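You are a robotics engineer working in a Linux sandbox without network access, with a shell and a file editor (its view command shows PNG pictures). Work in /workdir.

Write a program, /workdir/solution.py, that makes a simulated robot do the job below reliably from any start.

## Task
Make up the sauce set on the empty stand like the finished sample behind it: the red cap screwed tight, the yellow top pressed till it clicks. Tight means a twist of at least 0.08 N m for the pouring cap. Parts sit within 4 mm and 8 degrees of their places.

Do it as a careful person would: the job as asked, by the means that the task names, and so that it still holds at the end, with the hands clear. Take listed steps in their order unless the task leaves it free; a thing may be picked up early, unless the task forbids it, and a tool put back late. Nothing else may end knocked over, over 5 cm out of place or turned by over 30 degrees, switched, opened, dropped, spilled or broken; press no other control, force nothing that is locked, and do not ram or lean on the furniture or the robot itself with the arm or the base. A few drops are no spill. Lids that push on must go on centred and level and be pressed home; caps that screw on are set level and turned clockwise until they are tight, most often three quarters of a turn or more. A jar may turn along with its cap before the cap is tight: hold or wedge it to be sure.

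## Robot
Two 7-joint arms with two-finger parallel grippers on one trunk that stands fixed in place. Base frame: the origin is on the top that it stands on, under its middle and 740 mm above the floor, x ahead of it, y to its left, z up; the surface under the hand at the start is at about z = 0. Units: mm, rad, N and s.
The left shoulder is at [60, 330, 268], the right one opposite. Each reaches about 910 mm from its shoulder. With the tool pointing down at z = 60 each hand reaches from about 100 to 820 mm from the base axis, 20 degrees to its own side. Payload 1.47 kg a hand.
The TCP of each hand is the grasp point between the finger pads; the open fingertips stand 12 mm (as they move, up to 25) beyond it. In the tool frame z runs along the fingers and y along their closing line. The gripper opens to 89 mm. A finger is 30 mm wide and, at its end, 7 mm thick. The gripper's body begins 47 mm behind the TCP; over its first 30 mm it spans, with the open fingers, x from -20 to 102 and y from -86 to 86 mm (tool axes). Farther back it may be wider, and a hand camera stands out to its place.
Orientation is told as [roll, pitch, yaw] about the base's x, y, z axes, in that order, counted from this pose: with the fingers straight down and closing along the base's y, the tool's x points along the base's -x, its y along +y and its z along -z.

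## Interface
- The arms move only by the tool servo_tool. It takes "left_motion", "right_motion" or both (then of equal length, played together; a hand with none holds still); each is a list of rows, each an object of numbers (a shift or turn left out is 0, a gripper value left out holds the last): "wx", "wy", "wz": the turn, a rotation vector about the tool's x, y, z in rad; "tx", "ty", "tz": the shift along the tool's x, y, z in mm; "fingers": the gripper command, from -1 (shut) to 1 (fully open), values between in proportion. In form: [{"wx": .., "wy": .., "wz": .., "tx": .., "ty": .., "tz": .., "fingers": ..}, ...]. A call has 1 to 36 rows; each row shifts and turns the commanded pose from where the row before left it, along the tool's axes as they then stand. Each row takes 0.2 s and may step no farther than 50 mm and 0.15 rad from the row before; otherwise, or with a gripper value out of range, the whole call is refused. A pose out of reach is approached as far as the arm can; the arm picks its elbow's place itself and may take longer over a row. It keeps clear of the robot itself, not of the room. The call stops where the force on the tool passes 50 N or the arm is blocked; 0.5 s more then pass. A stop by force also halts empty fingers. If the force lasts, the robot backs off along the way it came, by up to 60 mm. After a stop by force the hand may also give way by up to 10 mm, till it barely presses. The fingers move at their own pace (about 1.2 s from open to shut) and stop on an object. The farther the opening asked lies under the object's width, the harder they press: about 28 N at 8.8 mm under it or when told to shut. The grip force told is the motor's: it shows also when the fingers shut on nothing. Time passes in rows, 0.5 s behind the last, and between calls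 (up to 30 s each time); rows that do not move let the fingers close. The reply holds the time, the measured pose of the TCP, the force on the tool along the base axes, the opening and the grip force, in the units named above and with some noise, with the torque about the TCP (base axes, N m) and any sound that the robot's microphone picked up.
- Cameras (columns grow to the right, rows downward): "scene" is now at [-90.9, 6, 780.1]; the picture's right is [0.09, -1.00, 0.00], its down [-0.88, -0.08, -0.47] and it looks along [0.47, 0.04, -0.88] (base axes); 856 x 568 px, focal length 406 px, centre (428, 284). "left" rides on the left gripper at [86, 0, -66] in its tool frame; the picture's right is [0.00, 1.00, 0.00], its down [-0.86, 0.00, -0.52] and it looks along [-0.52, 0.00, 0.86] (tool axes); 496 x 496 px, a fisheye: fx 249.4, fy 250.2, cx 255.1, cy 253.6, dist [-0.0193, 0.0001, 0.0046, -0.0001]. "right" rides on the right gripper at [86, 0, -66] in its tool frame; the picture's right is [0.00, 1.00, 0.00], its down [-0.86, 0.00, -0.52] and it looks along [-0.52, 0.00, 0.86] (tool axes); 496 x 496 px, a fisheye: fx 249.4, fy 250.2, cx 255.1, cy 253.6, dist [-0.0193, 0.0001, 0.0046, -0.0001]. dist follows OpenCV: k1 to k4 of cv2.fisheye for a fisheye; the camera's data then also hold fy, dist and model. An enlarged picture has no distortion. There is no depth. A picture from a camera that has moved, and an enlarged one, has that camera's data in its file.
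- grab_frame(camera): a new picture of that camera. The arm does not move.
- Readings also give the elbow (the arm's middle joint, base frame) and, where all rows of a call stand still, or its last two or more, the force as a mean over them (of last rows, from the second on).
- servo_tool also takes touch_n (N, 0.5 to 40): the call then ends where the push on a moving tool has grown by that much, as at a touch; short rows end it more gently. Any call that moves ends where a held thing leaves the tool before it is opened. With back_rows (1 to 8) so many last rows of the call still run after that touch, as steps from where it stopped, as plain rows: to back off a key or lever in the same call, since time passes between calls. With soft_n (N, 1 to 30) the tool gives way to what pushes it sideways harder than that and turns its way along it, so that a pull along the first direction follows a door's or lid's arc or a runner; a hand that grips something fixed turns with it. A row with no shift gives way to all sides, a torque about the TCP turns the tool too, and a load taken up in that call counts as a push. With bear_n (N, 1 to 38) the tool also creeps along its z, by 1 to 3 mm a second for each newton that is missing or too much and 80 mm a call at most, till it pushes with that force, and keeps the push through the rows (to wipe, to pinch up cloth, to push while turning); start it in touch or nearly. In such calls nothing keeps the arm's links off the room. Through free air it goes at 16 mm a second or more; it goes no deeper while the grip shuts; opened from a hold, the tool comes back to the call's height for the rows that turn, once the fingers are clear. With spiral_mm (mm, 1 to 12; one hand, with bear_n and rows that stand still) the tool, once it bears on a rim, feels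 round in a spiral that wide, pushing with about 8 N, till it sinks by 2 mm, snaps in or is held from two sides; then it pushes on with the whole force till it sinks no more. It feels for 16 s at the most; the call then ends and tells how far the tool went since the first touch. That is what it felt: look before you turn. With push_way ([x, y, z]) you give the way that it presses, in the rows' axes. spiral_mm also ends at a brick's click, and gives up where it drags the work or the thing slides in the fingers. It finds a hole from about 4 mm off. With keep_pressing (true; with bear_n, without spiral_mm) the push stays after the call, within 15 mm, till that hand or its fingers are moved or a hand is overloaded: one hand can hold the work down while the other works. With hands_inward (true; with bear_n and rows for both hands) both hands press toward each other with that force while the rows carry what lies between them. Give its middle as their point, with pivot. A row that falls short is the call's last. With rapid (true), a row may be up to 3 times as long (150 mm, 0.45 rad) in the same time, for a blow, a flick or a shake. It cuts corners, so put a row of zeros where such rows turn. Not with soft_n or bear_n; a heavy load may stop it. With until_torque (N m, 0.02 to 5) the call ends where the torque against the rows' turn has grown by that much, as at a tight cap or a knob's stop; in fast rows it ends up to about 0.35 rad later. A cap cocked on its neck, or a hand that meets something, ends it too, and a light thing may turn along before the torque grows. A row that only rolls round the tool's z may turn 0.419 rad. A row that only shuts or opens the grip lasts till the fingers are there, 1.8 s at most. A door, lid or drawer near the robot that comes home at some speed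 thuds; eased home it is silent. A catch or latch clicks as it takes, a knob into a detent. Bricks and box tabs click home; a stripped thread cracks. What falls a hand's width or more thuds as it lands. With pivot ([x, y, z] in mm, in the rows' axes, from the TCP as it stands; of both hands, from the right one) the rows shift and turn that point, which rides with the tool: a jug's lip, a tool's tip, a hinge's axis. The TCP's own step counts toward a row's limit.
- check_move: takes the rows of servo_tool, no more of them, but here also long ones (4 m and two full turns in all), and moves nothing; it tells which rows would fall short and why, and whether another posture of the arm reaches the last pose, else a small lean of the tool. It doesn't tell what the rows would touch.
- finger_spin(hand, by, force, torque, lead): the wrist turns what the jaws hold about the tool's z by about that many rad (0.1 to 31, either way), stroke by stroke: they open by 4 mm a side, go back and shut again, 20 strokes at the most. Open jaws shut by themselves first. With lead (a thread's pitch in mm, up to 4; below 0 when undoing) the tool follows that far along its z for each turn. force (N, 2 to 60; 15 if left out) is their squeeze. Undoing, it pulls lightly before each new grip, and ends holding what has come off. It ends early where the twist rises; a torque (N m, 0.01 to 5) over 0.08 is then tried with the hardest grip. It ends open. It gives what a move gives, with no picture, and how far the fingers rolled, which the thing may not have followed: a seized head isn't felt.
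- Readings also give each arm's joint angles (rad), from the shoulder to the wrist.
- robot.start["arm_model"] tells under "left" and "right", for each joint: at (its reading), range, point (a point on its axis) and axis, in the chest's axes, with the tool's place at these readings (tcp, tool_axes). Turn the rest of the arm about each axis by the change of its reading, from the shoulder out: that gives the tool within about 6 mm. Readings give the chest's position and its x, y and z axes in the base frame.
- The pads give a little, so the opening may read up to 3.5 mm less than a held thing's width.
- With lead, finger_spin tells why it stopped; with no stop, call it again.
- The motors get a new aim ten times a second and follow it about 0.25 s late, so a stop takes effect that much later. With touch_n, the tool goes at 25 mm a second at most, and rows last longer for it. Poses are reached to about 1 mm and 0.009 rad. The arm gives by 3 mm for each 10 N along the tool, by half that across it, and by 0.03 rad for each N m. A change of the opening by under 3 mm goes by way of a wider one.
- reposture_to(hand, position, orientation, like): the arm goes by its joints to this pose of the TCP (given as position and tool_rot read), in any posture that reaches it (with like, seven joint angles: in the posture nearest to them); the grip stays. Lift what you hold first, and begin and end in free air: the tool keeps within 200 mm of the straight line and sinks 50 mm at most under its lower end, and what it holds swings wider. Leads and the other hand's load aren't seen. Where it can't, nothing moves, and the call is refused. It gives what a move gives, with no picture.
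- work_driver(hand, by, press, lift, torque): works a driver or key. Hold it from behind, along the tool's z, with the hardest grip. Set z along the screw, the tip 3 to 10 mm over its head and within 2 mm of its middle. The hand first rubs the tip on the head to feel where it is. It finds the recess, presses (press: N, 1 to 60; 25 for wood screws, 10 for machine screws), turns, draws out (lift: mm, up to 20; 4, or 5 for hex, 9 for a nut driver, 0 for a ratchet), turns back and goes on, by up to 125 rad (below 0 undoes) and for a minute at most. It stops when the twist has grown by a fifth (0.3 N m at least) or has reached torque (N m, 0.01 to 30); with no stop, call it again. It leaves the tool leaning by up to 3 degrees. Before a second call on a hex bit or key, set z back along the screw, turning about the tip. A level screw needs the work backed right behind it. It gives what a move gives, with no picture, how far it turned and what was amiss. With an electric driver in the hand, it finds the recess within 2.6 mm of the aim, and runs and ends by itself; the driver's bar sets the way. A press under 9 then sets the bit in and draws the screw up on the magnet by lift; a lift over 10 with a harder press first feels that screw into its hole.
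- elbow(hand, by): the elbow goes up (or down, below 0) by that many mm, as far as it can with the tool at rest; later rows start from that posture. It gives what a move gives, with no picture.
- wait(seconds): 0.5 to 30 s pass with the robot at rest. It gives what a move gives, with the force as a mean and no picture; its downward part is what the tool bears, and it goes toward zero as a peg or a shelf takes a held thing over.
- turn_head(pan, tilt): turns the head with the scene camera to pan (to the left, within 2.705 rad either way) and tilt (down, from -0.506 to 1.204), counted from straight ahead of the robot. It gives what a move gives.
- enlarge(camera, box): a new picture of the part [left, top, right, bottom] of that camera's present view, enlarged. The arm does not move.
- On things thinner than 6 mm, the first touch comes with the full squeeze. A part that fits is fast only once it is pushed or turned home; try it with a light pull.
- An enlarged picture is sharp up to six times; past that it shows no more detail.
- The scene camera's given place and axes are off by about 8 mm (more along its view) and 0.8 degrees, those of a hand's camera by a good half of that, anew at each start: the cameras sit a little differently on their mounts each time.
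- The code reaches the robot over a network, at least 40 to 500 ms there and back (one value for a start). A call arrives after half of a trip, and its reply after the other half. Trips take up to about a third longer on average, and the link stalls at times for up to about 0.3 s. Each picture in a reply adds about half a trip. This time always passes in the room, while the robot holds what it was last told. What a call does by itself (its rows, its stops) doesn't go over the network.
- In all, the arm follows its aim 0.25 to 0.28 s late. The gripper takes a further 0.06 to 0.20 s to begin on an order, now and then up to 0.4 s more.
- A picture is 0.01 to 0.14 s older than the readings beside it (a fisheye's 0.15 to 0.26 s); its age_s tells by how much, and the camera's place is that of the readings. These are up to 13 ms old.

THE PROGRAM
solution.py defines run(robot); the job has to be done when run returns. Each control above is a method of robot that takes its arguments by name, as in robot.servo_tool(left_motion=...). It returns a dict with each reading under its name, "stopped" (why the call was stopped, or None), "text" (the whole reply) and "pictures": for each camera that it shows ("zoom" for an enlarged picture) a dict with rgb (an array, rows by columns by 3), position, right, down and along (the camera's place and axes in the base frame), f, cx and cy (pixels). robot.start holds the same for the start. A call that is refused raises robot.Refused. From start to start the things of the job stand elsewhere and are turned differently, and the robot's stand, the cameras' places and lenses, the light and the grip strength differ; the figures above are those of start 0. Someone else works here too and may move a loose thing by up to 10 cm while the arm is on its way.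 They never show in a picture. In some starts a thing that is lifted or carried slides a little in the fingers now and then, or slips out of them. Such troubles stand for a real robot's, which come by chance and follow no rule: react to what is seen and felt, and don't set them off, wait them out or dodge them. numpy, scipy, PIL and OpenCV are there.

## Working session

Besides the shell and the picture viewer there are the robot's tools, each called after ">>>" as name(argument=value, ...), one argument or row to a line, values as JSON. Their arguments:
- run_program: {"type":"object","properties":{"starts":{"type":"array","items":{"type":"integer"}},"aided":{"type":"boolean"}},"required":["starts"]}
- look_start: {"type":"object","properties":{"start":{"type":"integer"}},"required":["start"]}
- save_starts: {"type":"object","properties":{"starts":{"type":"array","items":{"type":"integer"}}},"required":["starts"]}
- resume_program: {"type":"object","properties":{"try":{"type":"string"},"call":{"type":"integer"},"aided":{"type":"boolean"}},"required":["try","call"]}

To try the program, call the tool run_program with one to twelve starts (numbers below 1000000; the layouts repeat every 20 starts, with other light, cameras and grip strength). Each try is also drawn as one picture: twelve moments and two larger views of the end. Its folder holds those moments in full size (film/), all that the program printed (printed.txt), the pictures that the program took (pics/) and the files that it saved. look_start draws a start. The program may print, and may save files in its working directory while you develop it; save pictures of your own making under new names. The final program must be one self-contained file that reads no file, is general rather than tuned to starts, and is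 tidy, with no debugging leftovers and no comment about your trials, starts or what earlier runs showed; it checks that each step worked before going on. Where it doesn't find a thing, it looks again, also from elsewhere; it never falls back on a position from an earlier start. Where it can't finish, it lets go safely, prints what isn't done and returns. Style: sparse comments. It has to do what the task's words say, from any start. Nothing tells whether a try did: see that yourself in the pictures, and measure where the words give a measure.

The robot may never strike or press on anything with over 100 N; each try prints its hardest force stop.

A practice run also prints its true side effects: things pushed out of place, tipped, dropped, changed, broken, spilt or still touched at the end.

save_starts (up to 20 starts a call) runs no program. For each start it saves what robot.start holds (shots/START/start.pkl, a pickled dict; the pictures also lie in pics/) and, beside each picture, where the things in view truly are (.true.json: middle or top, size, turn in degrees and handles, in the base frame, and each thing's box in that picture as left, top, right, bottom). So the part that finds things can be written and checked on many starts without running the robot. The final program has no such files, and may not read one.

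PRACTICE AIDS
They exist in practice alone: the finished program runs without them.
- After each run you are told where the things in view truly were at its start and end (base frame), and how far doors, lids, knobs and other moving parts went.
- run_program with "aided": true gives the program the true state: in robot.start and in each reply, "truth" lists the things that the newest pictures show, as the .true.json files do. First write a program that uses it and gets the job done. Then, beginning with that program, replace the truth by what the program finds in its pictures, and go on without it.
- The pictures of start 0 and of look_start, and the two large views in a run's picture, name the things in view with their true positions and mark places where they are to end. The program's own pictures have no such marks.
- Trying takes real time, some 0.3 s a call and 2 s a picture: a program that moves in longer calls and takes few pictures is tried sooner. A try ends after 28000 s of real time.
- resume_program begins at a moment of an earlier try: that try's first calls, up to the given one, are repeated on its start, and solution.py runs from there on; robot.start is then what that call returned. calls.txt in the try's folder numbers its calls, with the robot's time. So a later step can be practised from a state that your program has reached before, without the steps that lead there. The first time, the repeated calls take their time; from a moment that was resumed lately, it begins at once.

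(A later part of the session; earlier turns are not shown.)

```bash
cd /workdir && ls && cat dev/build.sh && cat dev/sum.sh && wc -l src/*.py && cat src/a_geometry.py
```

```text
dev
layouts.txt
pics
runs
shots
solution.py
src
start0
cd /workdir; cat src/*.py dev/rec.py > solution.py; python3 -c "import solution"
# usage: sum.sh RUNPREFIX : short digest of the logs
for d in /workdir/runs/$1*; do echo "== $(basename $d)"; awk '
/HELD|STEP|label True|gripped|holding|stroke|grasp|hold plan|cpu/ {next}
/TRUTH held/ {last=$0; next}
/ hold [a-z]+ 0/ { s=$0; gsub(/[][]/," ",s); split(s,a," "); if (a[5]<0.55 || a[8]<-1.5 || a[8]>1.5 || a[9]>a[5]+0.08) {print last; print}; next}
/ measure / { if ($5<0.55) print; next}
/ down / { if ($6>1.5 || $6<-1.5) print; next}
/ inspect | press | top \[|heard.: .snap/ {next}
/FINAL/ { s=$0; gsub(/[][]/," ",s); split(s,a," "); if (a[5]*a[5]+a[6]*a[6]>9 || a[7]>1.6 || a[7]<-1.5 || a[9]>4 || a[9]<-4 || a[11]>2) print; next}
{print}' $(ls $d/log.txt 2>/dev/null || echo $d/printed.txt) | cut -c1-250; done
  292 src/a_geometry.py
  284 src/b_vision.py
  258 src/c_robot.py
   75 src/d_table.py
  591 src/e_job.py
 1500 total
"""Make up the sauce set on the empty stand like the finished sample behind it.

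Poses are 4 x 4 matrices in the base frame; a thing's origin is the middle of its foot.
"""
from functools import lru_cache
from operator import itemgetter

import cv2
import numpy as np
from numpy.linalg import inv, norm
from scipy.optimize import least_squares

rad = np.radians
first, second = itemgetter(0), itemgetter(1)


class Trouble(Exception):
    """A step did not work."""


# ---------------------------------------------------------------- geometry

def frame(position=(0, 0, 0), turn=(0, 0, 0)):
    pose = np.eye(4)
    pose[:3, :3] = cv2.Rodrigues(np.array(turn, float))[0]
    pose[:3, 3] = position
    return pose


def upright(position, yaw=0.0):
    return frame(position, (0, 0, yaw))


def raised(pose, height):
    return frame((0, 0, height)) @ pose


def at_height(pose, z):
    return raised(pose, z - pose[2, 3])


def apply(pose, points):
    return points @ pose[:3, :3].T + pose[:3, 3]


def turn_of(pose):
    m = pose[:3, :3]
    axis = np.array([m[2, 1] - m[1, 2], m[0, 2] - m[2, 0], m[1, 0] - m[0, 1]]) / 2
    return axis * np.arctan2(norm(axis), (np.trace(m) - 1) / 2) / max(norm(axis), 1e-12)


def yaw_of(pose):
    return np.arctan2(-pose[0, 1], pose[1, 1])


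def lean_of(pose):
    return np.arccos(np.clip(pose[2, 2], -1, 1))


def apart(a, b):
    return norm(a[:2, 3] - b[:2, 3])


def wrap(angle, period=2 * np.pi):
    return (angle + period / 2) % period - period / 2


def unit(v):
    return v / np.maximum(norm(v, axis=-1, keepdims=True), 1e-9)


def grid(*axes):
    return np.stack(np.meshgrid(*axes, indexing='ij'), -1).reshape(-1, len(axes))


def span(half, step):
    n = int(round(half / step))
    return np.arange(-n, n + 1) * step


def line(a, b, step=2.0):
    """Points and tangents, side by side in one array like all curves."""
    a, b = np.array(a, float), np.array(b, float)
    n = max(1, int(norm(b - a) / step))
    return np.hstack([a + np.outer((np.arange(n) + 0.5) / n, b - a), np.tile(unit(b - a), (n, 1))])


def ring(radius, centre, count=None):
    count = count or max(12, int(3 * radius))
    a = np.arange(count) * 2 * np.pi / count
    c, s, o = np.cos(a), np.sin(a), np.zeros(count)
    return np.hstack([np.array(centre) + radius * np.stack([c, s, o], 1), np.stack([-s, c, o], 1)])


def loop(corners, step=2.0):
    return np.vstack([line(a, b, step) for a, b in zip(corners, np.roll(corners, -1, 0))])


def rectangle(x0, x1, y0, y1):
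    return np.array([(x0, y0), (x1, y0), (x1, y1), (x0, y1)], float)


def level(polygon, z):
    return np.column_stack([polygon, np.full(len(polygon), float(z))])


class Prism:
    """A convex, anticlockwise polygon drawn out from z0 to z1."""

    def __init__(self, polygon, z0, z1, pose=np.eye(4), step=4.0):
        low, high = apply(pose, level(polygon, z0)), apply(pose, level(polygon, z1))
        axis = pose[:3, 2]
        self.normals = np.vstack([unit(np.cross(np.roll(low, -1, 0) - low, axis)), axis, -axis])
        self.offsets = (self.normals * np.vstack([low, high[0], low[0]])).sum(1)
        self.edges = np.vstack([loop(low, step), loop(high, step)] + [line(a, b, step) for a, b in zip(low, high)])
        self.points = np.vstack([low, high, self.edges[:, :3]])

    def distance(self, points):
        return (points @ self.normals.T - self.offsets).max(-1)

    def outline(self, eye):
        return self.edges


def box(x0, x1, y0, y1, z0, z1, **options):
    return Prism(rectangle(x0, x1, y0, y1), z0, z1, **options)


class Round:
    """A solid of revolution: (radius, z, colour of the face that follows), from the foot up."""

    def __init__(self, *nodes):
        self.nodes = np.array([(0, nodes[0][1])] + [n[:2] for n in nodes] + [(0, nodes[-1][1])], float)
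        self.colours = [None] + [n[2] for n in nodes]
        self.steps = np.diff(self.nodes, axis=0)
        self.normals = unit(self.steps[:, ::-1] * [1, -1])
        self.points = np.vstack([ring(r, (0, 0, z), 16)[:, :3] for r, z in self.nodes[1:-1]])

    def distance(self, points):
        rel = np.stack([norm(points[..., :2], axis=-1), points[..., 2]], -1)[..., None, :] - self.nodes[:-1]
        along = np.clip((rel * self.steps).sum(-1) / (self.steps ** 2).sum(-1), 0, 1)
        gap = norm(rel - along[..., None] * self.steps, axis=-1).min(-1)
        beside = (rel[..., 1] >= 0) != (rel[..., 1] >= self.steps[:, 1])
        crossings = beside & ((rel * self.normals).sum(-1) * self.steps[:, 1] < 0)
        return np.where(crossings.sum(-1) % 2, -gap, gap)

    def face_normals(self, face, circle):
        return np.column_stack([circle[:, [4, 3]] * [1, -1] * self.normals[face, 0],
                                np.full(len(circle), self.normals[face, 1])])

    def outline(self, eye):
        curves = []
        for i in range(1, len(self.nodes) - 1):
            (r, z), (r1, z1), (out, up) = self.nodes[i], self.nodes[i + 1], self.normals[i]
            circle = ring(r, (0, 0, z))
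            before, after = ((self.face_normals(f, circle) * (eye - circle[:, :3])).sum(1) > 0 for f in (i - 1, i))
            curves.append(circle[before | after if self.colours[i - 1] != self.colours[i] else before != after])
            cosine = (r - up / out * (eye[2] - z)) / max(norm(eye[:2]), 1) if out > 0.1 else 1
            if abs(cosine) < 1:
                for a in np.arctan2(eye[1], eye[0]) + np.arccos(cosine) * np.array([1, -1]):
                    way = np.array([np.cos(a), np.sin(a)])
                    curves.append(line((*r * way, z), (*r1 * way, z1)))
        return np.vstack(curves)

    def patches(self):
        for i, colour in enumerate(self.colours):
            if colour in COLOURS:
                for share in (0.3, 0.7) if norm(self.steps[i]) > 8 else (0.5,):
                    r, z = self.nodes[i] + share * self.steps[i]
                    circle = ring(r, (0, 0, z), 10)
                    yield colour, np.hstack([circle[:, :3], self.face_normals(i, circle)])


class Shape:
    """Solids with their visible edges, further curves, solids without clear edges, and coloured patches."""

    def __init__(self, *solids, curves=(), blurred=(), patches=None, border=None):
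        self.solids, self.curves, self.blurred = solids, list(curves), tuple(blurred)
        self.points = np.vstack([s.points for s in solids + self.blurred])
        self.radius, self.height = norm(self.points[:, :2], axis=1).max(), self.points[:, 2].max()
        self.round = isinstance(solids[0], Round)
        self.patches, self.border = patches or {}, border
        if self.round:
            for colour, patch in solids[0].patches():
                self.patches[colour] = np.vstack([self.patches.get(colour, patch[:0]), patch])
            self.border = ring(self.radius + 7 + self.height / 6, (0, 0, self.height / 2), 16)[:, :3]

    def distance(self, points):
        return np.min([s.distance(points) for s in self.solids + self.blurred], 0)

    def outline(self, eye):
        return np.vstack([s.outline(eye) for s in self.solids] + self.curves)


def distances(points, bodies, within=40.0):
    """Signed distance from each point to the nearest (shape, pose); more than `within` counts as that."""
    result = np.full(points.shape[:-1], float(within))
    for shape, pose in bodies:
        local = apply(inv(pose), points)
        near = ((local > shape.points.min(0) - within) & (local < shape.points.max(0) + within)).all(-1)
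        if near.any():
            result[near] = np.minimum(result[near], shape.distance(local[near]))
    return result


def points_of(bodies):
    return np.vstack([apply(pose, shape.points) for shape, pose in bodies])


def clearance(bodies, obstacles):
    return min(distances(points_of(bodies), obstacles).min(), distances(points_of(obstacles), bodies).min())


def facing_up(polygon, z):
    return np.hstack([level(polygon, z), np.tile([0, 0, 1], (len(polygon), 1))])


# ---------------------------------------------------------------- the things

# Mean and spread of (log brightness, log red/green, log blue/green) against the table's colour.
COLOURS = {
    'table': ((0.0, 0.0, 0.01), (0.25, 0.05, 0.06)),
    'red': ((-0.65, 0.9, 0.13), (0.45, 0.3, 0.2)),
    'yellow': ((-0.05, -0.05, -0.6), (0.45, 0.12, 0.35)),
    'green': ((-0.85, -0.42, -0.18), (0.35, 0.2, 0.15)),
    'chili': ((-0.4, 0.5, 0.05), (0.25, 0.1, 0.08)),
    'blue': ((-0.3, -0.4, 0.65), (0.4, 0.18, 0.18)),
    'slate': ((-0.65, -0.14, 0.33), (0.3, 0.12, 0.18)),
    'mustard': ((-0.25, -0.02, -0.5), (0.3, 0.08, 0.45)),
    'white': ((0.2, -0.1, 0.22), (0.3, 0.07, 0.1)),
    'sauce': ((-1.0, 0.1, 0.28), (0.55, 0.18, 0.13)),
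    'ochre': ((-0.75, 0.1, -0.33), (0.3, 0.07, 0.12)),
    'picks': ((-0.7, -0.03, 0.04), (0.3, 0.07, 0.12)),
    'walnut': ((-0.85, 0.08, 0.28), (0.6, 0.17, 0.11)),
}

# Where each part belongs on the stand.
HOMES = {
    'tin': upright((-24, -16, 10), np.pi / 2),
    'bottle': frame((-92, -16, 10)),
    'pot': frame((40, -16, 10)),
    'picks': frame((100, -16, 10)),
    'lid': frame((40, -16, 49)),
    'cap': frame((-92, -16, 84)),
    'top': frame((-24, -16, 62)),
    'sign': frame((0, 34, 10)),
}


def tablet(z):
    corners = np.array([(-23, 0), (23, 0), (23, 104), (0, 116), (-23, 104)], float)
    return Prism(corners, -3, 3, frame((0, 0, z), (np.pi / 2, 0, 0)), 2.0)


def fence(x, y, z):
    return loop(level(rectangle(-x, x, -y, y), z), x / 4)[:, :3]


SHAPES = {
    'bottle': Shape(Round((23, 0, 'foot'), (24, 1.5, 'foot'), (24, 30, 'slate'), (24, 42, 'stripes'),
                          (24, 53.1, 'white'), (24, 57, 'white'), (23, 63, 'white'), (21, 69, 'white'),
                          (17, 73.5, 'white'), (12.4, 74.2, 'neck'), (12.4, 86.4, 'neck'), (9.4, 87.2, 'sauce'))),
    'cap': Shape(Round((17.2, 0, 'red'), (17.2, 16.8, 'red'), (16, 18.2, 'red'), (7, 18.8, 'red'), (2.8, 34, 'red')),
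                 curves=[ring(17.2, (0, 0, 16.8)), ring(7, (0, 0, 18.8)), ring(1.75, (0, 0, 34))]),
    'tin': Shape(Round((17.3, 0, 'green'), (18, 1, 'green'), (18, 52, 'shoulder'), (14.6, 52.2, 'neck'),
                       (14.8, 60.3, 'rim'), (13.1, 60.8, 'chili'))),
    'top': Shape(Round((18.5, 0, 'yellow'), (18.5, 12.7, 'yellow'), (17.6, 14, 'yellow')),
                 curves=[ring(17.6, (0, 0, 14))]),
    'pot': Shape(Round((19.1, 0, 'slate'), (20, 1, 'slate'), (20, 46, 'blue'), (17, 46, 'inside'),
                       (16, 34.5, 'mustard'))),
    'lid': Shape(Round((20.3, 7.3, 'blue'), (20.5, 9.3, 'blue'), (6, 13, 'blue'), (7.3, 22.5, 'blue'),
                       (5.5, 27, 'blue')), blurred=[Round((15, 0, None), (15, 7, None))]),
    'picks': Shape(Round((14, 0, 'ochre'), (14, 48, 'rim')), blurred=[Round((10, 48, None), (10, 64, None))],
                   patches={'picks': facing_up(ring(4, (0, 0, 0), 6)[:, :2], 58)}),
    'sign': Shape(tablet(0)),
    'holder': Shape(box(-35, 35, -30, 30, 0, 8), box(-35, 35, -18, -4, 8, 24), box(-35, 35, 4, 18, 8, 24)),
    'stand': Shape(box(-128, 128, -50, 50, 0, 30, step=5.0),
                   curves=[ring(radius + 1, (*HOMES[name][:2, 3], 30))
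                           for name, radius in (('bottle', 24), ('tin', 18), ('pot', 20), ('picks', 14))]
                   + [loop(level(rectangle(-24, 24, 30, 38), 30))],
                   patches={'walnut': facing_up(grid(span(116, 29), span(38, 19)), 26)}, border=fence(148, 70, 15)),
    'card': Shape(box(-85, 85, -28, 28, 0, 70, step=10.0)),
}
SHAPES['signpost'] = Shape(*SHAPES['holder'].solids, tablet(8), border=fence(48, 43, 8),
                           patches={'walnut': facing_up(grid(span(26, 13), span(22, 11)), 10)})
SHAPES['sample'] = Shape(
    *SHAPES['stand'].solids, border=SHAPES['stand'].border,
    blurred=[box(*np.stack([SHAPES[name].points.min(0) - 2, SHAPES[name].points.max(0) + 2], 1).ravel(),
                 pose=home, step=12.0) for name, home in HOMES.items()],
    patches={'walnut': facing_up(grid(span(116, 29), [-50]), 15),
             **{colour: facing_up(HOMES[name][:2, 3] + ring(8, (0, 0, 0), 6)[:, :2], HOMES[name][2, 3] + 14)
                for name, colour in (('cap', 'red'), ('top', 'yellow'), ('lid', 'blue'))}})
```

```bash
cd /workdir && cat src/b_vision.py
```

```text
# ---------------------------------------------------------------- vision

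STRIDES = np.cumsum(np.minimum(0.8 * 1.25 ** np.arange(50), 4 + np.arange(50) / 6))


class Camera:
    """The camera of a picture; `fix` is the correction of its mount."""

    def __init__(self, picture, fix=np.eye(4)):
        self.picture, self.fisheye = picture, picture.get('model') == 'fisheye'
        self.size = np.array(picture['rgb'].shape[1::-1])
        u, _, vt = np.linalg.svd(np.column_stack([picture[k] for k in ('right', 'down', 'along')]))
        self.given = frame(picture['position'])
        self.given[:3, :3] = u @ vt
        self.mount(fix)

    def mount(self, fix):
        pose = self.given @ fix
        self.eye, self.inward = pose[:3, 3], inv(pose)

    def project(self, points):
        lens, local = self.picture, apply(self.inward, points)
        if self.fisheye:
            off = np.maximum(norm(local[..., :2], axis=-1), 1e-9)
            angle = np.arctan2(off, local[..., 2])
            scale = angle * np.polyval([*lens['dist'][::-1], 1], angle ** 2) / off
        else:
            scale = 1 / np.maximum(local[..., 2], 1)
        focal = np.array([lens['f'], lens.get('fy', lens['f'])])
        return local[..., :2] * scale[..., None] * focal + [lens['cx'] - 0.5, lens['cy'] - 0.5]

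    def shows(self, pixels):
        inside = ((pixels > 3) & (pixels < self.size - 4)).all(-1)
        if self.fisheye:
            inside &= norm(pixels - [self.picture['cx'], self.picture['cy']], axis=-1) < 1.02 * self.picture['f']
        return inside

    def scale(self, pose):
        """Pixels for a millimetre at that place."""
        return self.picture['f'] / norm(pose[:3, 3] - self.eye)

    def box(self, points):
        """The part of the picture that holds the points, in the picture's proportions."""
        pixels = self.project(points)
        low, high = pixels.min(0), pixels.max(0)
        half = np.clip(((high - low) / self.size).max(), 0.1, 1) * self.size / 2
        middle = np.clip((low + high) / 2, half, self.size - half)
        return [int(round(v)) for v in np.r_[middle - half, middle + half]]


class View(Camera):
    """A picture to measure in; `blockers` are parts of the robot that may be in the way."""

    def __init__(self, picture, fix=np.eye(4), blockers=()):
        super().__init__(picture, fix)
        self.blockers, self.cache = list(blockers), {}
        self.rgb = picture['rgb'].astype(np.float32)
        self.lab = cv2.GaussianBlur(cv2.cvtColor(self.rgb / 255, cv2.COLOR_RGB2Lab), (0, 0), 0.7)

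    @staticmethod
    def sample(image, pixels):
        flat = pixels.reshape(-1, 2).astype(np.float32)
        padded = np.pad(flat, ((0, -len(flat) % 512), (0, 0))).reshape(-1, 512, 2)
        values = cv2.remap(image, padded, None, cv2.INTER_LINEAR, borderMode=cv2.BORDER_REPLICATE)
        return values.reshape(-1, *image.shape[2:])[:len(flat)].reshape(pixels.shape[:-1] + image.shape[2:])

    def tones(self):
        """Log brightness and two log colour ratios of each pixel, against the table's."""
        if 'tones' not in self.cache:
            r, g, b = cv2.split(np.log(cv2.GaussianBlur(self.rgb, (0, 0), 0.7) + 10))
            tones = cv2.merge([(r + g + b) / 3, r - g, b - g])
            pixels = self.project(level(grid(np.arange(100, 520, 12), span(460, 12)), 0))
            table = self.sample(tones, pixels[self.shows(pixels)])
            wooden = table[:, 2] < np.percentile(table[:, 2], 60)
            self.cache['tones'] = tones - np.median(table[wooden], 0)
        return self.cache['tones']

    def likeness(self, colour):
        if colour not in self.cache:
            mean, spread = np.array(COLOURS[colour], np.float32)
            self.cache[colour] = 1 / (1 + (((self.tones() - mean) / spread) ** 2).sum(-1) ** 2 / 25)
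            if colour != 'table':
                self.cache[colour] *= 1 - self.likeness('table')
        return self.cache[colour]

    def grain(self, blur):
        """The direction of the edges near each pixel as a doubled angle, of length 1 at a clear edge."""
        blur = round(max(1.0, blur) * 2) / 2
        if blur not in self.cache:
            fine = max(0.6, blur / 2.5)
            smooth = cv2.GaussianBlur(self.lab, (0, 0), fine)
            gx, gy = (cv2.Sobel(smooth, cv2.CV_32F, *d, scale=fine / 8) for d in ((1, 0), (0, 1)))
            xx, yy, xy = (cv2.GaussianBlur(p.sum(-1), (0, 0), blur * 0.7) for p in (gx * gx, gy * gy, gx * gy))
            self.cache[blur] = cv2.merge([xx - yy, 2 * xy]) / (xx + yy + 0.6)[..., None]
        return self.cache[blur]

    def depths(self, points, bodies, steps):
        """How close the lines of sight to the points come to the bodies, probed at `steps` from the points."""
        sight = self.eye - points
        probes = points[:, None] + unit(sight)[:, None] * steps[..., None]
        between = (steps > 0) & (steps < norm(sight, axis=1)[:, None] - 20)
        return np.where(between, distances(probes, bodies, 5), 5).min(1)

    def in_sight(self, points, others, margin=-0.5):
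        near_lens = norm(self.eye - points, axis=1)[:, None] - np.arange(25, 150, 3)
        return (self.shows(self.project(points)) & (self.depths(points, others, STRIDES) > margin)
                & (self.depths(points, self.blockers, near_lens) > 1))

    def exposure(self, shape, pose, others):
        """The share of a thing that nothing else hides."""
        points = shape.points[::len(shape.points) // 40 + 1] * [0.8, 0.8, 0.85] + [0, 0, 5]
        return self.in_sight(apply(pose, points), others, 4).mean()

    def visible(self, shape, pose, others=()):
        """The edges of a thing that this camera can see, in the thing's frame."""
        curve = shape.outline(apply(inv(pose), self.eye))
        points = apply(pose, curve[:, :3])
        free = self.depths(points, [(shape, pose)], STRIDES) > -0.15
        return curve[free][self.in_sight(points[free], others)]

    def across(self, pose, curve):
        """Pixels of a curve and its normals in the picture."""
        pixels = self.project(apply(pose, curve[:, :3]))
        tangent = unit(self.project(apply(pose, curve[:, :3] + 0.1 * curve[:, 3:])) - pixels)
        return pixels, tangent[:, ::-1] * [-1, 1]

    def edges(self, pose, curve, reach):
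        """For each point of a curve the edge found across it within `reach` mm: pixel, normal, weight."""
        pixels, normals = self.across(pose, curve)
        reach = max(1.5, reach * self.scale(pose))
        offsets = np.arange(-int(reach) - 3, int(reach) + 4)
        probes = pixels[:, None] + offsets[:, None] * normals[:, None]
        side = normals[:, None, ::-1] * [1, -1]
        profile = np.mean([self.sample(self.lab, probes + s * side) for s in (-1.2, 0, 1.2)], 0)
        slope = norm(profile[:, 2:] - profile[:, :-2], axis=2) / 2
        left, mid, right = slope[:, :-2], slope[:, 1:-1], slope[:, 2:]
        places = offsets[2:-2] + 0.5 * (left - right) / np.minimum(left - 2 * mid + right, -1e-6)
        merit = np.sqrt(mid) * ((mid >= left) & (mid > right)) * np.exp(-np.minimum(places / reach, 9) ** 2)
        best = np.arange(len(curve)), merit.argmax(1)
        weight = (merit[best] > 0) * np.clip((mid[best] - 0.4) / 1.5, 0, 1)
        return pixels + np.clip(places[best], -reach - 2, reach + 2)[:, None] * normals, normals, weight

    def agreement(self, pose, curve, blur, shifts=np.zeros((1, 3))):
        """How well the picture's edges run along a curve, for each shift of it."""
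        if len(curve) < 12:
            return np.zeros(len(shifts))
        _, n = self.across(pose, curve)
        doubled = np.column_stack([n[:, 0] ** 2 - n[:, 1] ** 2, 2 * n[:, 0] * n[:, 1]])
        pixels = self.project(apply(pose, curve[:, :3]) + shifts[:, None])
        return (self.sample(self.grain(blur * self.scale(pose)), pixels) * doubled).sum(-1).mean(-1)

    def colouring(self, shape, pose, shifts=np.zeros((1, 3))):
        """How well the colours suit a thing, for each shift of it."""
        sight = unit(self.eye - pose[:3, 3] - shifts)
        border = self.project(apply(pose, shape.border) + shifts[:, None])
        scores = []
        for colour, patch in shape.patches.items():
            pixels = self.project(apply(pose, patch[:, :3]) + shifts[:, None])
            facing = np.maximum(sight @ (patch[:, 3:] @ pose[:3, :3].T).T, 0) + 1e-3
            within = (self.sample(self.likeness(colour), pixels) * self.shows(pixels) * facing).sum(1) / facing.sum(1)
            scores.append(within * (1 - self.sample(self.likeness(colour), border).mean(1)))
        return np.prod(np.array(scores) + 0.02, 0) ** (1 / len(scores))


def snap(view, shape, pose, reach, spins=(0,), others=(), plane=None, step=2.0):
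    """The best fit to the edges on a grid of shifts and turns around a pose, level or in the x and y of `plane`."""
    plane = frame(pose[:3, 3]) if plane is None else plane
    shifts = grid(span(reach, step), span(reach, step)) @ plane[:3, :2].T
    best = -1, pose
    for spin in spins:
        turned = plane @ upright((0, 0, 0), spin) @ inv(plane) @ pose
        scores = view.agreement(turned, view.visible(shape, turned, others), step * 0.7, shifts)
        if scores.max() > best[0]:
            best = scores.max(), frame(shifts[scores.argmax()]) @ turned
    return best[1]


def misfits(view, pose, curve, found):
    pixels, normals, weight = found
    error = ((view.project(apply(pose, curve[:, :3])) - pixels) * normals).sum(1)
    return weight * error / max(0.5, 0.15 * view.scale(pose))


def refine(views, shape, pose, slack, others=(), basis=None, reaches=(3, 1.5, 0.8)):
    """Fit a pose to the edges in the views. `slack` is how far it may shift and turn along the axes of `basis`."""
    slack = np.array(slack, float)
    free = slack > 0
    basis = frame(pose[:3, 3]) if basis is None else basis
    start = inv(basis) @ pose

    def moved(x):
        twist = np.zeros(6)
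        twist[free] = x * slack[free]
        return basis @ frame(twist[:3], twist[3:]) @ start

    def residuals(x, sights):
        now = moved(x)
        return np.concatenate([misfits(view, now, *sight) for view, sight in zip(views, sights)] + [x / 2] * 16)

    x = np.zeros(free.sum())
    for reach in reaches:
        curves = [view.visible(shape, moved(x), others) for view in views]
        if min(map(len, curves)) < 12:
            return pose, 0.0
        sights = [(curve, view.edges(moved(x), curve, reach)) for view, curve in zip(views, curves)]
        x = least_squares(residuals, x, loss='cauchy', f_scale=max(1.0, reach), xtol=1e-3, args=(sights,)).x
    supports = [max(0, view.agreement(moved(x), curve, 0.4)[0]) for view, curve in zip(views, curves)]
    return moved(x), np.prod(supports) ** (1 / len(views))


def fit_standing(view, shape, pose, reach=12, others=(), sweep=0.12):
    pose = snap(view, shape, pose, reach, (0,) if shape.round else span(sweep, 4 / shape.radius), others)
    return refine([view], shape, pose, (9, 9, 0, 0, 0, 0 if shape.round else 0.1), others)


def judge(view, shape, pose, others, sweep=0.12):
    """Fit a thing that stands near a pose; the merit tells how well edges and colours bear it out."""
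    pose, support = fit_standing(view, shape, pose, 14, others, sweep)
    return max(support, 0) * np.sqrt(view.colouring(shape, pose)[0]), pose


def candidates(view, shape, places, others, count=3):
    """Likely poses of a thing standing at one of `places`, as (merit, pose)."""
    places, oblong = places[view.shows(view.project(places))], shape.radius > 99
    yaws = np.arange(36 if oblong else 1) * rad(10)
    scores = np.array([view.colouring(shape, upright((0, 0, 0), yaw), places) for yaw in yaws])
    found = []
    for _ in range(8 * count):
        if len(found) >= count or scores.max(initial=0) < 0.15:
            break
        k, i = np.unravel_index(scores.argmax(), scores.shape)
        scores[:, norm(places - places[i], axis=1) < shape.radius] = 0
        if view.exposure(shape, upright(places[i], yaws[k]), others) > 0.6:
            found.append(max((judge(view, shape, upright(places[i], yaws[k] + flip), others, 0.12 if oblong else 1.6)
                              for flip in ((0, np.pi) if oblong else (0,))), key=first))
    return [(merit, pose) for merit, pose in found if view.exposure(shape, pose, others) > 0.7]


def fit_mount(views, shape, pose):
    """Solve for a camera's mount and the pose of a thing that it saw from several places."""
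    def place(x):
        for view in views:
            view.mount(frame(x[:3], x[3:6] / 300))
        return frame((x[6], x[7], 0)) @ pose @ upright((0, 0, 0), x[8] / 100)

    def residuals(x, sights):
        now = place(x)
        return np.concatenate([misfits(view, now, *sight) for view, sight in zip(views, sights)] + [x[:6] / 3])

    x = np.zeros(9)
    guesses = [fit_standing(view, shape, pose, 24)[0] for view in views]
    guesses = [refine([view], shape, guess, (9, 9, 9, 0, 0, 0.1))[0] for view, guess in zip(views, guesses)]
    for softness in (8, 3, 1.5, 1):
        curves = [view.visible(shape, guess) for view, guess in zip(views, guesses)]
        sights = [(curve, view.edges(guess, curve, softness ** 0.5)) for view, guess, curve in zip(views, guesses, curves)]
        x = least_squares(residuals, x, loss='cauchy', f_scale=softness, xtol=1e-4, args=(sights,)).x
        guesses = [place(x)] * len(views)
    support = min(view.agreement(guesses[0], curve, 0.4)[0] for view, curve in zip(views, curves))
    return frame(x[:3], x[3:6] / 300), guesses[0], support


# The ink of the two lines on the tin's label by their height, every three degrees; the back is the same.
LABEL = {41.6: '037766731985554035335307977772694447910', 30.4: '000277677408833441881675456429877750000'}


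def face_label(view, pose, others):
    """The tin's pose, turned to where its label is, or None if that can't be read."""
    eye = apply(inv(pose), view.eye)
    angles, turns = np.arctan2(eye[1], eye[0]) + rad(span(56, 1)), rad(span(89, 1))
    around = 18.1 * np.column_stack([np.cos(angles), np.sin(angles)])
    seen, expected = [], []
    for z, ink in LABEL.items():
        clear = view.in_sight(apply(pose, level(around, z - 3)), others)
        rgb = view.sample(view.rgb, view.project(apply(pose, np.array([level(around[clear], z + d)
                                                                       for d in span(4, 0.5)])))) + 10
        seen.append(np.log(rgb[..., 0] / rgb[..., 1]).mean(0))
        expected.append(np.interp(wrap(angles[clear] - turns[:, None], np.pi), rad(span(57, 3)), list(map(int, ink))))
    seen, expected = np.concatenate(seen), np.hstack(expected)
    if len(seen) < 100:
        return None
    match = unit(expected - expected.mean(1, keepdims=True)) @ unit(seen - seen.mean())
    return pose @ upright((0, 0, 0), turns[match.argmax()]) if match.max() > 0.55 else None
```

```bash
cd /workdir && cat src/c_robot.py src/d_table.py
```

```text
# ---------------------------------------------------------------- the robot

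DOWN = frame(turn=(0, np.pi, 0))
HIGH = 250


def tool(position, heading, tilt=0.0):
    """A tool pose: the hand camera lies towards `heading`; `tilt` swings the fingertips that way."""
    return upright(position, heading + np.pi) @ frame(turn=(0, tilt, 0)) @ DOWN


def heading_of(pose):
    return wrap(yaw_of(pose) + np.pi)


def tip_length(opening):
    """How far the fingertips stand beyond the TCP; they swing on 55 mm links."""
    return np.sqrt(55 ** 2 - (opening / 2 - 9) ** 2) - 30


def fingertips_at(point, heading, tilt, opening):
    return tool(point, heading, tilt) @ frame((0, 0, -tip_length(opening)))


@lru_cache
def gripper(opening):
    """The hand as boxes in the tool frame."""
    y, z = opening / 2, tip_length(opening)
    finger = [(15, y, y + 7.5, z - 40, z), (8, y + 5, y + 12, z - 50, z - 5), (14, y, y + 21, z - 54, z - 38),
              (8, y + 15, y + 35, z - 70, z - 48), (8, 45, min(y + 49, 87), z - 100, z - 58)]
    camera = frame((90, 0, -82), (0, -0.543, 0))
    return Shape(*[box(-x, x, *sorted((side * y0, side * y1)), z0, z1, step=9.0)
                   for x, y0, y1, z0, z1 in finger for side in (1, -1)],
                 box(-25, 32, -52, 52, -90, -47, step=12.0), box(-38, 38, -53, 53, -180, -90, step=15.0),
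                 box(-57, -30, -22, 22, -122, -80, step=12.0), box(-50, 50, -50, 50, -300, -180, step=20.0),
                 box(-14, 14, -15, 15, -14, 14, pose=camera, step=9.0),
                 box(-70, -14, -7, 7, -12, 4, pose=camera, step=12.0))


MAST = Shape(Round((52, 0, None), (52, 42, None), (40, 42, None), (40, 90, None), (22, 90, None), (22, 800, None)),
             box(-90, 70, -25, 25, 85, 104))
PEDESTAL = Shape(Round((64, 0, None), (64, 15, None), (52, 15, None), (52, 150, None), (57, 150, None),
                       (57, 400, None)))


class Rig:
    """The link to the robot and its newest readings."""

    def __init__(self, robot):
        self.robot, self.now, self.sounds = robot, robot.start, ''

    def call(self, control, **arguments):
        try:
            reply = getattr(self.robot, control)(**arguments)
        except self.robot.Refused as refusal:
            raise Trouble(f'{control} was refused: {refusal}') from None
        if 'left_position' in reply:
            self.now = reply
        self.sounds += str(reply.get('heard', ''))
        return reply


class Arm:
    def __init__(self, rig, side):
        self.rig, self.side, self.outward = rig, side, 1 if side == 'left' else -1
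        start = rig.robot.start
        model, chest = start['arm_model'][side], np.array(start['chest position'])
        self.zero, self.limits = np.array(model['at']), np.array(model['range'])
        self.pivots, self.axes = np.array(model['point']) + chest, unit(np.array(model['axis']))
        self.home = frame(np.array(model['tcp']) + chest)
        self.home[:3, :3] = np.array(model['tool_axes']).T
        self.base = self.pivots[0] * [1, 1, 0]
        self.lens, self.lens_held = Camera(start['pictures'][side]), self.pose
        self.fix, self.calibrated, self.parked = np.eye(4), False, False

    def reading(self, name):
        return np.array(self.rig.now[f'{self.side}_{name}'], float)

    @property
    def pose(self):
        roll, pitch, yaw = self.reading('tool_rot')
        return upright(self.reading('position'), yaw) @ frame(turn=(0, pitch, 0)) @ frame(turn=(roll, 0, 0)) @ DOWN

    @property
    def opening(self):
        return float(self.reading('opening'))

    def hand(self):
        return gripper(round(self.opening)), self.pose

    def bearing(self, pose):
        return np.arctan2(pose[1, 3] - self.base[1], pose[0, 3] - self.base[0])

    def forward(self, joints):
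        chain, pivots, axes = np.eye(4), [], []
        for pivot, axis, angle in zip(self.pivots, self.axes, joints - self.zero):
            pivots.append(apply(chain, pivot))
            axes.append(chain[:3, :3] @ axis)
            step = frame(turn=axis * angle)
            step[:3, 3] = pivot - step[:3, :3] @ pivot
            chain = chain @ step
        return chain @ self.home, np.array(pivots), np.array(axes)

    def posture(self, pose):
        """Joint angles for a pose with the elbow up and the wrist unflipped, or None."""
        bearing, sign = self.bearing(pose @ frame((0, 0, -245))), np.sign(self.axes[0, 2])
        plain = np.array([sign * bearing, -0.3, 0, 2.2, 0, 1.2, -sign * wrap(heading_of(pose) - bearing)])
        joints, ease = plain.copy(), np.array([1, 1, 0.4, 1, 0.5, 1, 1])
        for _ in range(40):
            now, pivots, axes = self.forward(joints)
            error = np.r_[(pose[:3, 3] - now[:3, 3]) / 300, turn_of(pose @ inv(now))]
            if abs(error).max() < 2e-3:
                return joints
            jacobian = np.vstack([np.cross(axes, now[:3, 3] - pivots).T / 300, axes.T]) * ease
            step = ease * (jacobian.T @ np.linalg.solve(jacobian @ jacobian.T + 2e-3 * np.eye(6), error))
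            joints += step * min(1, 0.4 / abs(step).max())
        return None

    def spine(self, joints):
        """Points along the middle of the arm's links."""
        pivots = self.forward(joints)[1]
        return np.vstack([line(pivots[a], pivots[b], 20)[:, :3] for a, b in ((1, 3), (3, 4), (4, 6))])

    def strain(self, pose):
        """How awkward a pose is for the arm; infinite if it is out of reach."""
        joints = self.posture(pose)
        if joints is None:
            return np.inf
        margins = np.minimum(joints - self.limits[:, 0], self.limits[:, 1] - joints) * [1, 3, 1, 3, 1, 1, 1]
        margins[3] += 0.2
        wrist = apply(pose, np.array([0, 0, -150]))[:2]
        from_base, from_other = norm(wrist - self.base[:2]), norm(wrist - self.base[:2] * [1, -1])
        from_mast = norm(self.spine(joints)[:, :2], axis=1).min()
        if margins.min() < 0.25 or from_base < 110 or from_mast < 90:
            return np.inf
        return (3 * max(0, 0.9 - margins.min()) + max(0, 175 - from_base) / 3 + max(0, 290 - from_other) / 8
                + max(0, 150 - from_mast) / 12 + 0.5 * abs(joints[[2, 4]]).sum()
                + max(0, -self.outward * pose[1, 3]) / 60)

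    def over(self, pose, height=HIGH):
        """A pose at that height over another, but clear of the arm's own shoulder."""
        out = pose[:2, 3] - self.base[:2]
        return frame((*unit(out) * max(0, 200 - norm(out)), height - pose[2, 3])) @ pose

    def jump(self, pose, opening=89, splits=2):
        """Go by the joints to a pose in free air; this also undoes any drift of the elbow."""
        joints, m = self.posture(pose), pose @ DOWN
        if joints is None:
            raise Trouble('a pose is out of reach')
        angles = [np.arctan2(m[2, 1], m[2, 2]), -np.arcsin(m[2, 0]), np.arctan2(m[1, 0], m[0, 0])]
        self.parked = False
        try:
            reply = self.rig.call('reposture_to', hand=self.side, position=pose[:3, 3].tolist(),
                                  orientation=[float(a) for a in angles], like=joints.tolist())
        except Trouble:
            if not splits:
                raise
            log('split jump', self.side, self.pose[:3, 3], pose[:3, 3])
            for share in (0.5, 1):
                self.jump(self.path(pose, around=True)(share), opening, splits - 1)
            return
        if reply['stopped'] or norm(self.pose[:3, 3] - pose[:3, 3]) > 15:
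            raise Trouble(f'the {self.side} arm did not arrive: {reply["stopped"]}')
        if abs(self.opening - opening) > 2:
            self.fingers(opening)

    def park(self):
        if not self.parked:
            self.rise()
            way = self.outward * 0.9
            self.jump(tool(self.base + [380 * np.cos(way), 380 * np.sin(way), 290], way))
            self.parked = True

    def rows(self, poses):
        steps = [inv(a) @ b for a, b in zip([self.pose] + poses, poses)]
        keys = 'tx', 'ty', 'tz', 'wx', 'wy', 'wz'
        return [dict(zip(keys, np.r_[step[:3, 3], turn_of(step)].tolist())) for step in steps]

    def servo(self, rows, **options):
        """Play rows. Only a call that is told to feel for something may stop early."""
        self.parked = False
        for i in range(0, len(rows), 36):
            reply = self.rig.call('servo_tool', **{f'{self.side}_motion': rows[i:i + 36]}, **options)
            if any('out of reach' in key for key in reply):
                raise Trouble(f'the {self.side} arm fell short')
            if reply['stopped']:
                if not options:
                    raise Trouble(reply['stopped'])
                break
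        return reply

    def can_follow(self, poses):
        reply = self.rig.call('check_move', **{f'{self.side}_motion': self.rows(poses)})
        return not any('fall short' in key for key in reply)

    def path(self, target, around=False):
        """Poses from here to the target by a share from 0 to 1: straight, or around the arm's base."""
        start = self.pose
        if around:
            bearings = [self.bearing(pose) for pose in (start, target)]
            headings = [b + wrap(heading_of(pose) - b) for b, pose in zip(bearings, (start, target))]
            reaches = [norm(pose[:2, 3] - self.base[:2]) for pose in (start, target)]
        else:
            headings = heading_of(start) + np.array([0, wrap(heading_of(target) - heading_of(start))])
        leans = [upright((0, 0, 0), -h) @ frame(-pose[:3, 3]) @ pose for h, pose in zip(headings, (start, target))]
        swing = turn_of(inv(leans[0]) @ leans[1])

        def at(share):
            mix = [1 - share, share]
            position = np.dot(mix, [start[:3, 3], target[:3, 3]])
            if around:
                bearing = np.dot(mix, bearings)
                position[:2] = self.base[:2] + np.dot(mix, reaches) * np.array([np.cos(bearing), np.sin(bearing)])
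            return upright(position, np.dot(mix, headings)) @ leans[0] @ frame(turn=swing * share)
        return at

    def waypoints(self, target):
        return [self.path(target, around=True)(share) for share in np.arange(1, 7) / 6]

    def move(self, target, around=False, step=36, **options):
        at = self.path(target, around)
        pieces = [inv(at(s)) @ at(s + 0.1) for s in np.arange(10) / 10]
        count = int(10 * max(max(norm(m[:3, 3]) / step, norm(turn_of(m)) / 0.135) for m in pieces)) + 1
        weights = [1] * count if options or count == 1 else [0.4] + [1] * count + [0.5, 0.15]
        rows = self.rows([at(s) for s in np.cumsum(weights) / sum(weights)])
        return self.servo(rows if options else rows + [{}], **options)

    def feel(self, target, force=4.0, step=5):
        """Move until a touch; tells whether there was one."""
        return bool(self.move(target, step=step, touch_n=force)['stopped'])

    def settle(self, target, point=np.zeros(3), within=0.45):
        """Move until a point that rides with the tool is where the target puts it."""
        for _ in range(6):
            if norm((apply(target, point) - apply(self.pose, point)) * [1, 1, 0.4]) < within:
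                break
            self.move(target)

    def rise(self, height=HIGH):
        if self.pose[2, 3] < 140:
            self.move(at_height(self.pose, 150))
        if self.pose[2, 3] < height - 20:
            self.move(self.over(self.pose, height))

    def fingers(self, opening):
        self.servo([{'fingers': float(np.clip(opening / 44.5 - 1, -1, 1))}])

    def look(self, centre=None, radius=None):
        """A picture of the hand's camera, enlarged if a ball to look at is given."""
        if centre is None:
            picture = self.rig.call('grab_frame', camera=self.side)['pictures'][self.side]
        else:
            self.lens.mount(inv(self.lens.given) @ self.pose @ inv(self.lens_held) @ self.lens.given @ self.fix)
            ball = centre + radius * np.vstack([self.lens.inward[:2, :3], -self.lens.inward[:2, :3]])
            picture = self.rig.call('enlarge', camera=self.side, box=self.lens.box(ball))['pictures']['zoom']
        return View(picture, self.fix, [self.hand()])


# ---------------------------------------------------------------- what is on the table

# The merit that a find must have; tall things come first, since they hide low ones.
TRUST = {'stand': 0.45, 'sample': 0.4, 'holder': 0.3, 'bottle': 0.36, 'tin': 0.45, 'pot': 0.45, 'picks': 0.42,
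         'lid': 0.5, 'cap': 0.48, 'top': 0.5}
UNDER = {'lid': 'pot', 'cap': 'bottle', 'top': 'tin'}


class Table:
    """Where the things are. A rider keeps its place on the thing that carries it."""

    def __init__(self, arms):
        self.poses, self.in_hand = {}, None
        self.riders = {'sign': ('holder', frame((0, 0, 8))), 'card': ('sample', frame((250, 0, 0)))}
        self.fixtures = [(MAST, np.eye(4))] + [(PEDESTAL, frame(arm.base)) for arm in arms]

    def pose(self, name):
        if name not in self.riders:
            return self.poses.get(name)
        carrier, offset = self.riders[name]
        return self.poses[carrier] @ offset if carrier in self.poses else None

    def put(self, name, pose, carrier=None):
        self.forget(name)
        if carrier:
            self.riders[name] = carrier, inv(self.poses[carrier]) @ pose
        else:
            self.poses[name] = pose

    def forget(self, name):
        self.poses.pop(name, None)
        self.riders.pop(name, None)

    def carrier(self, name):
        return self.riders.get(name, (None,))[0]

    def load(self, carrier):
        return [name for name in self.riders if self.carrier(name) == carrier]

    def bodies(self, *without):
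        return self.fixtures + [(SHAPES[name], self.pose(name)) for name in SHAPES
                                if name not in without and self.pose(name) is not None]

    def home(self, name):
        if name in UNDER and UNDER[name] in self.load('stand'):
            return self.pose(UNDER[name]) @ inv(HOMES[UNDER[name]]) @ HOMES[name]
        return self.poses['stand'] @ HOMES[name]

    def loose(self):
        return [name for name in TRUST if name not in self.riders and name != self.in_hand
                and (name != 'holder' or self.load(name))]

    def missing(self):
        return [name for name in self.loose() if name not in self.poses]

    def review(self, view, names=None, farthest=540):
        """Bring the loose things up to date with a wide picture."""
        for name in names or self.loose():
            shape, known = SHAPES['signpost' if name == 'holder' else name], self.poses.get(name)
            others, found = self.bodies(name, *self.load(name)), []
            if known is not None:
                if view.exposure(shape, known, others) < 0.8 or norm(known[:3, 3] - view.eye) > farthest:
                    continue
                found = [judge(view, shape, known, self.bodies(name) if name == 'stand' else others)]
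            if not found or found[0][0] < TRUST[name]:
                step = 5 if shape.round else 10
                places = level(grid(np.arange(30, 640, step), span(520, step)), 0)
                found += candidates(view, shape, places[norm(places - view.eye, axis=1) < farthest], others)
            merit, pose = max(found, key=first, default=(0, None))
            if merit > TRUST[name]:
                self.poses[name] = pose
            elif known is not None and found[0][0] < 0.6 * TRUST[name]:
                self.forget(name)
```

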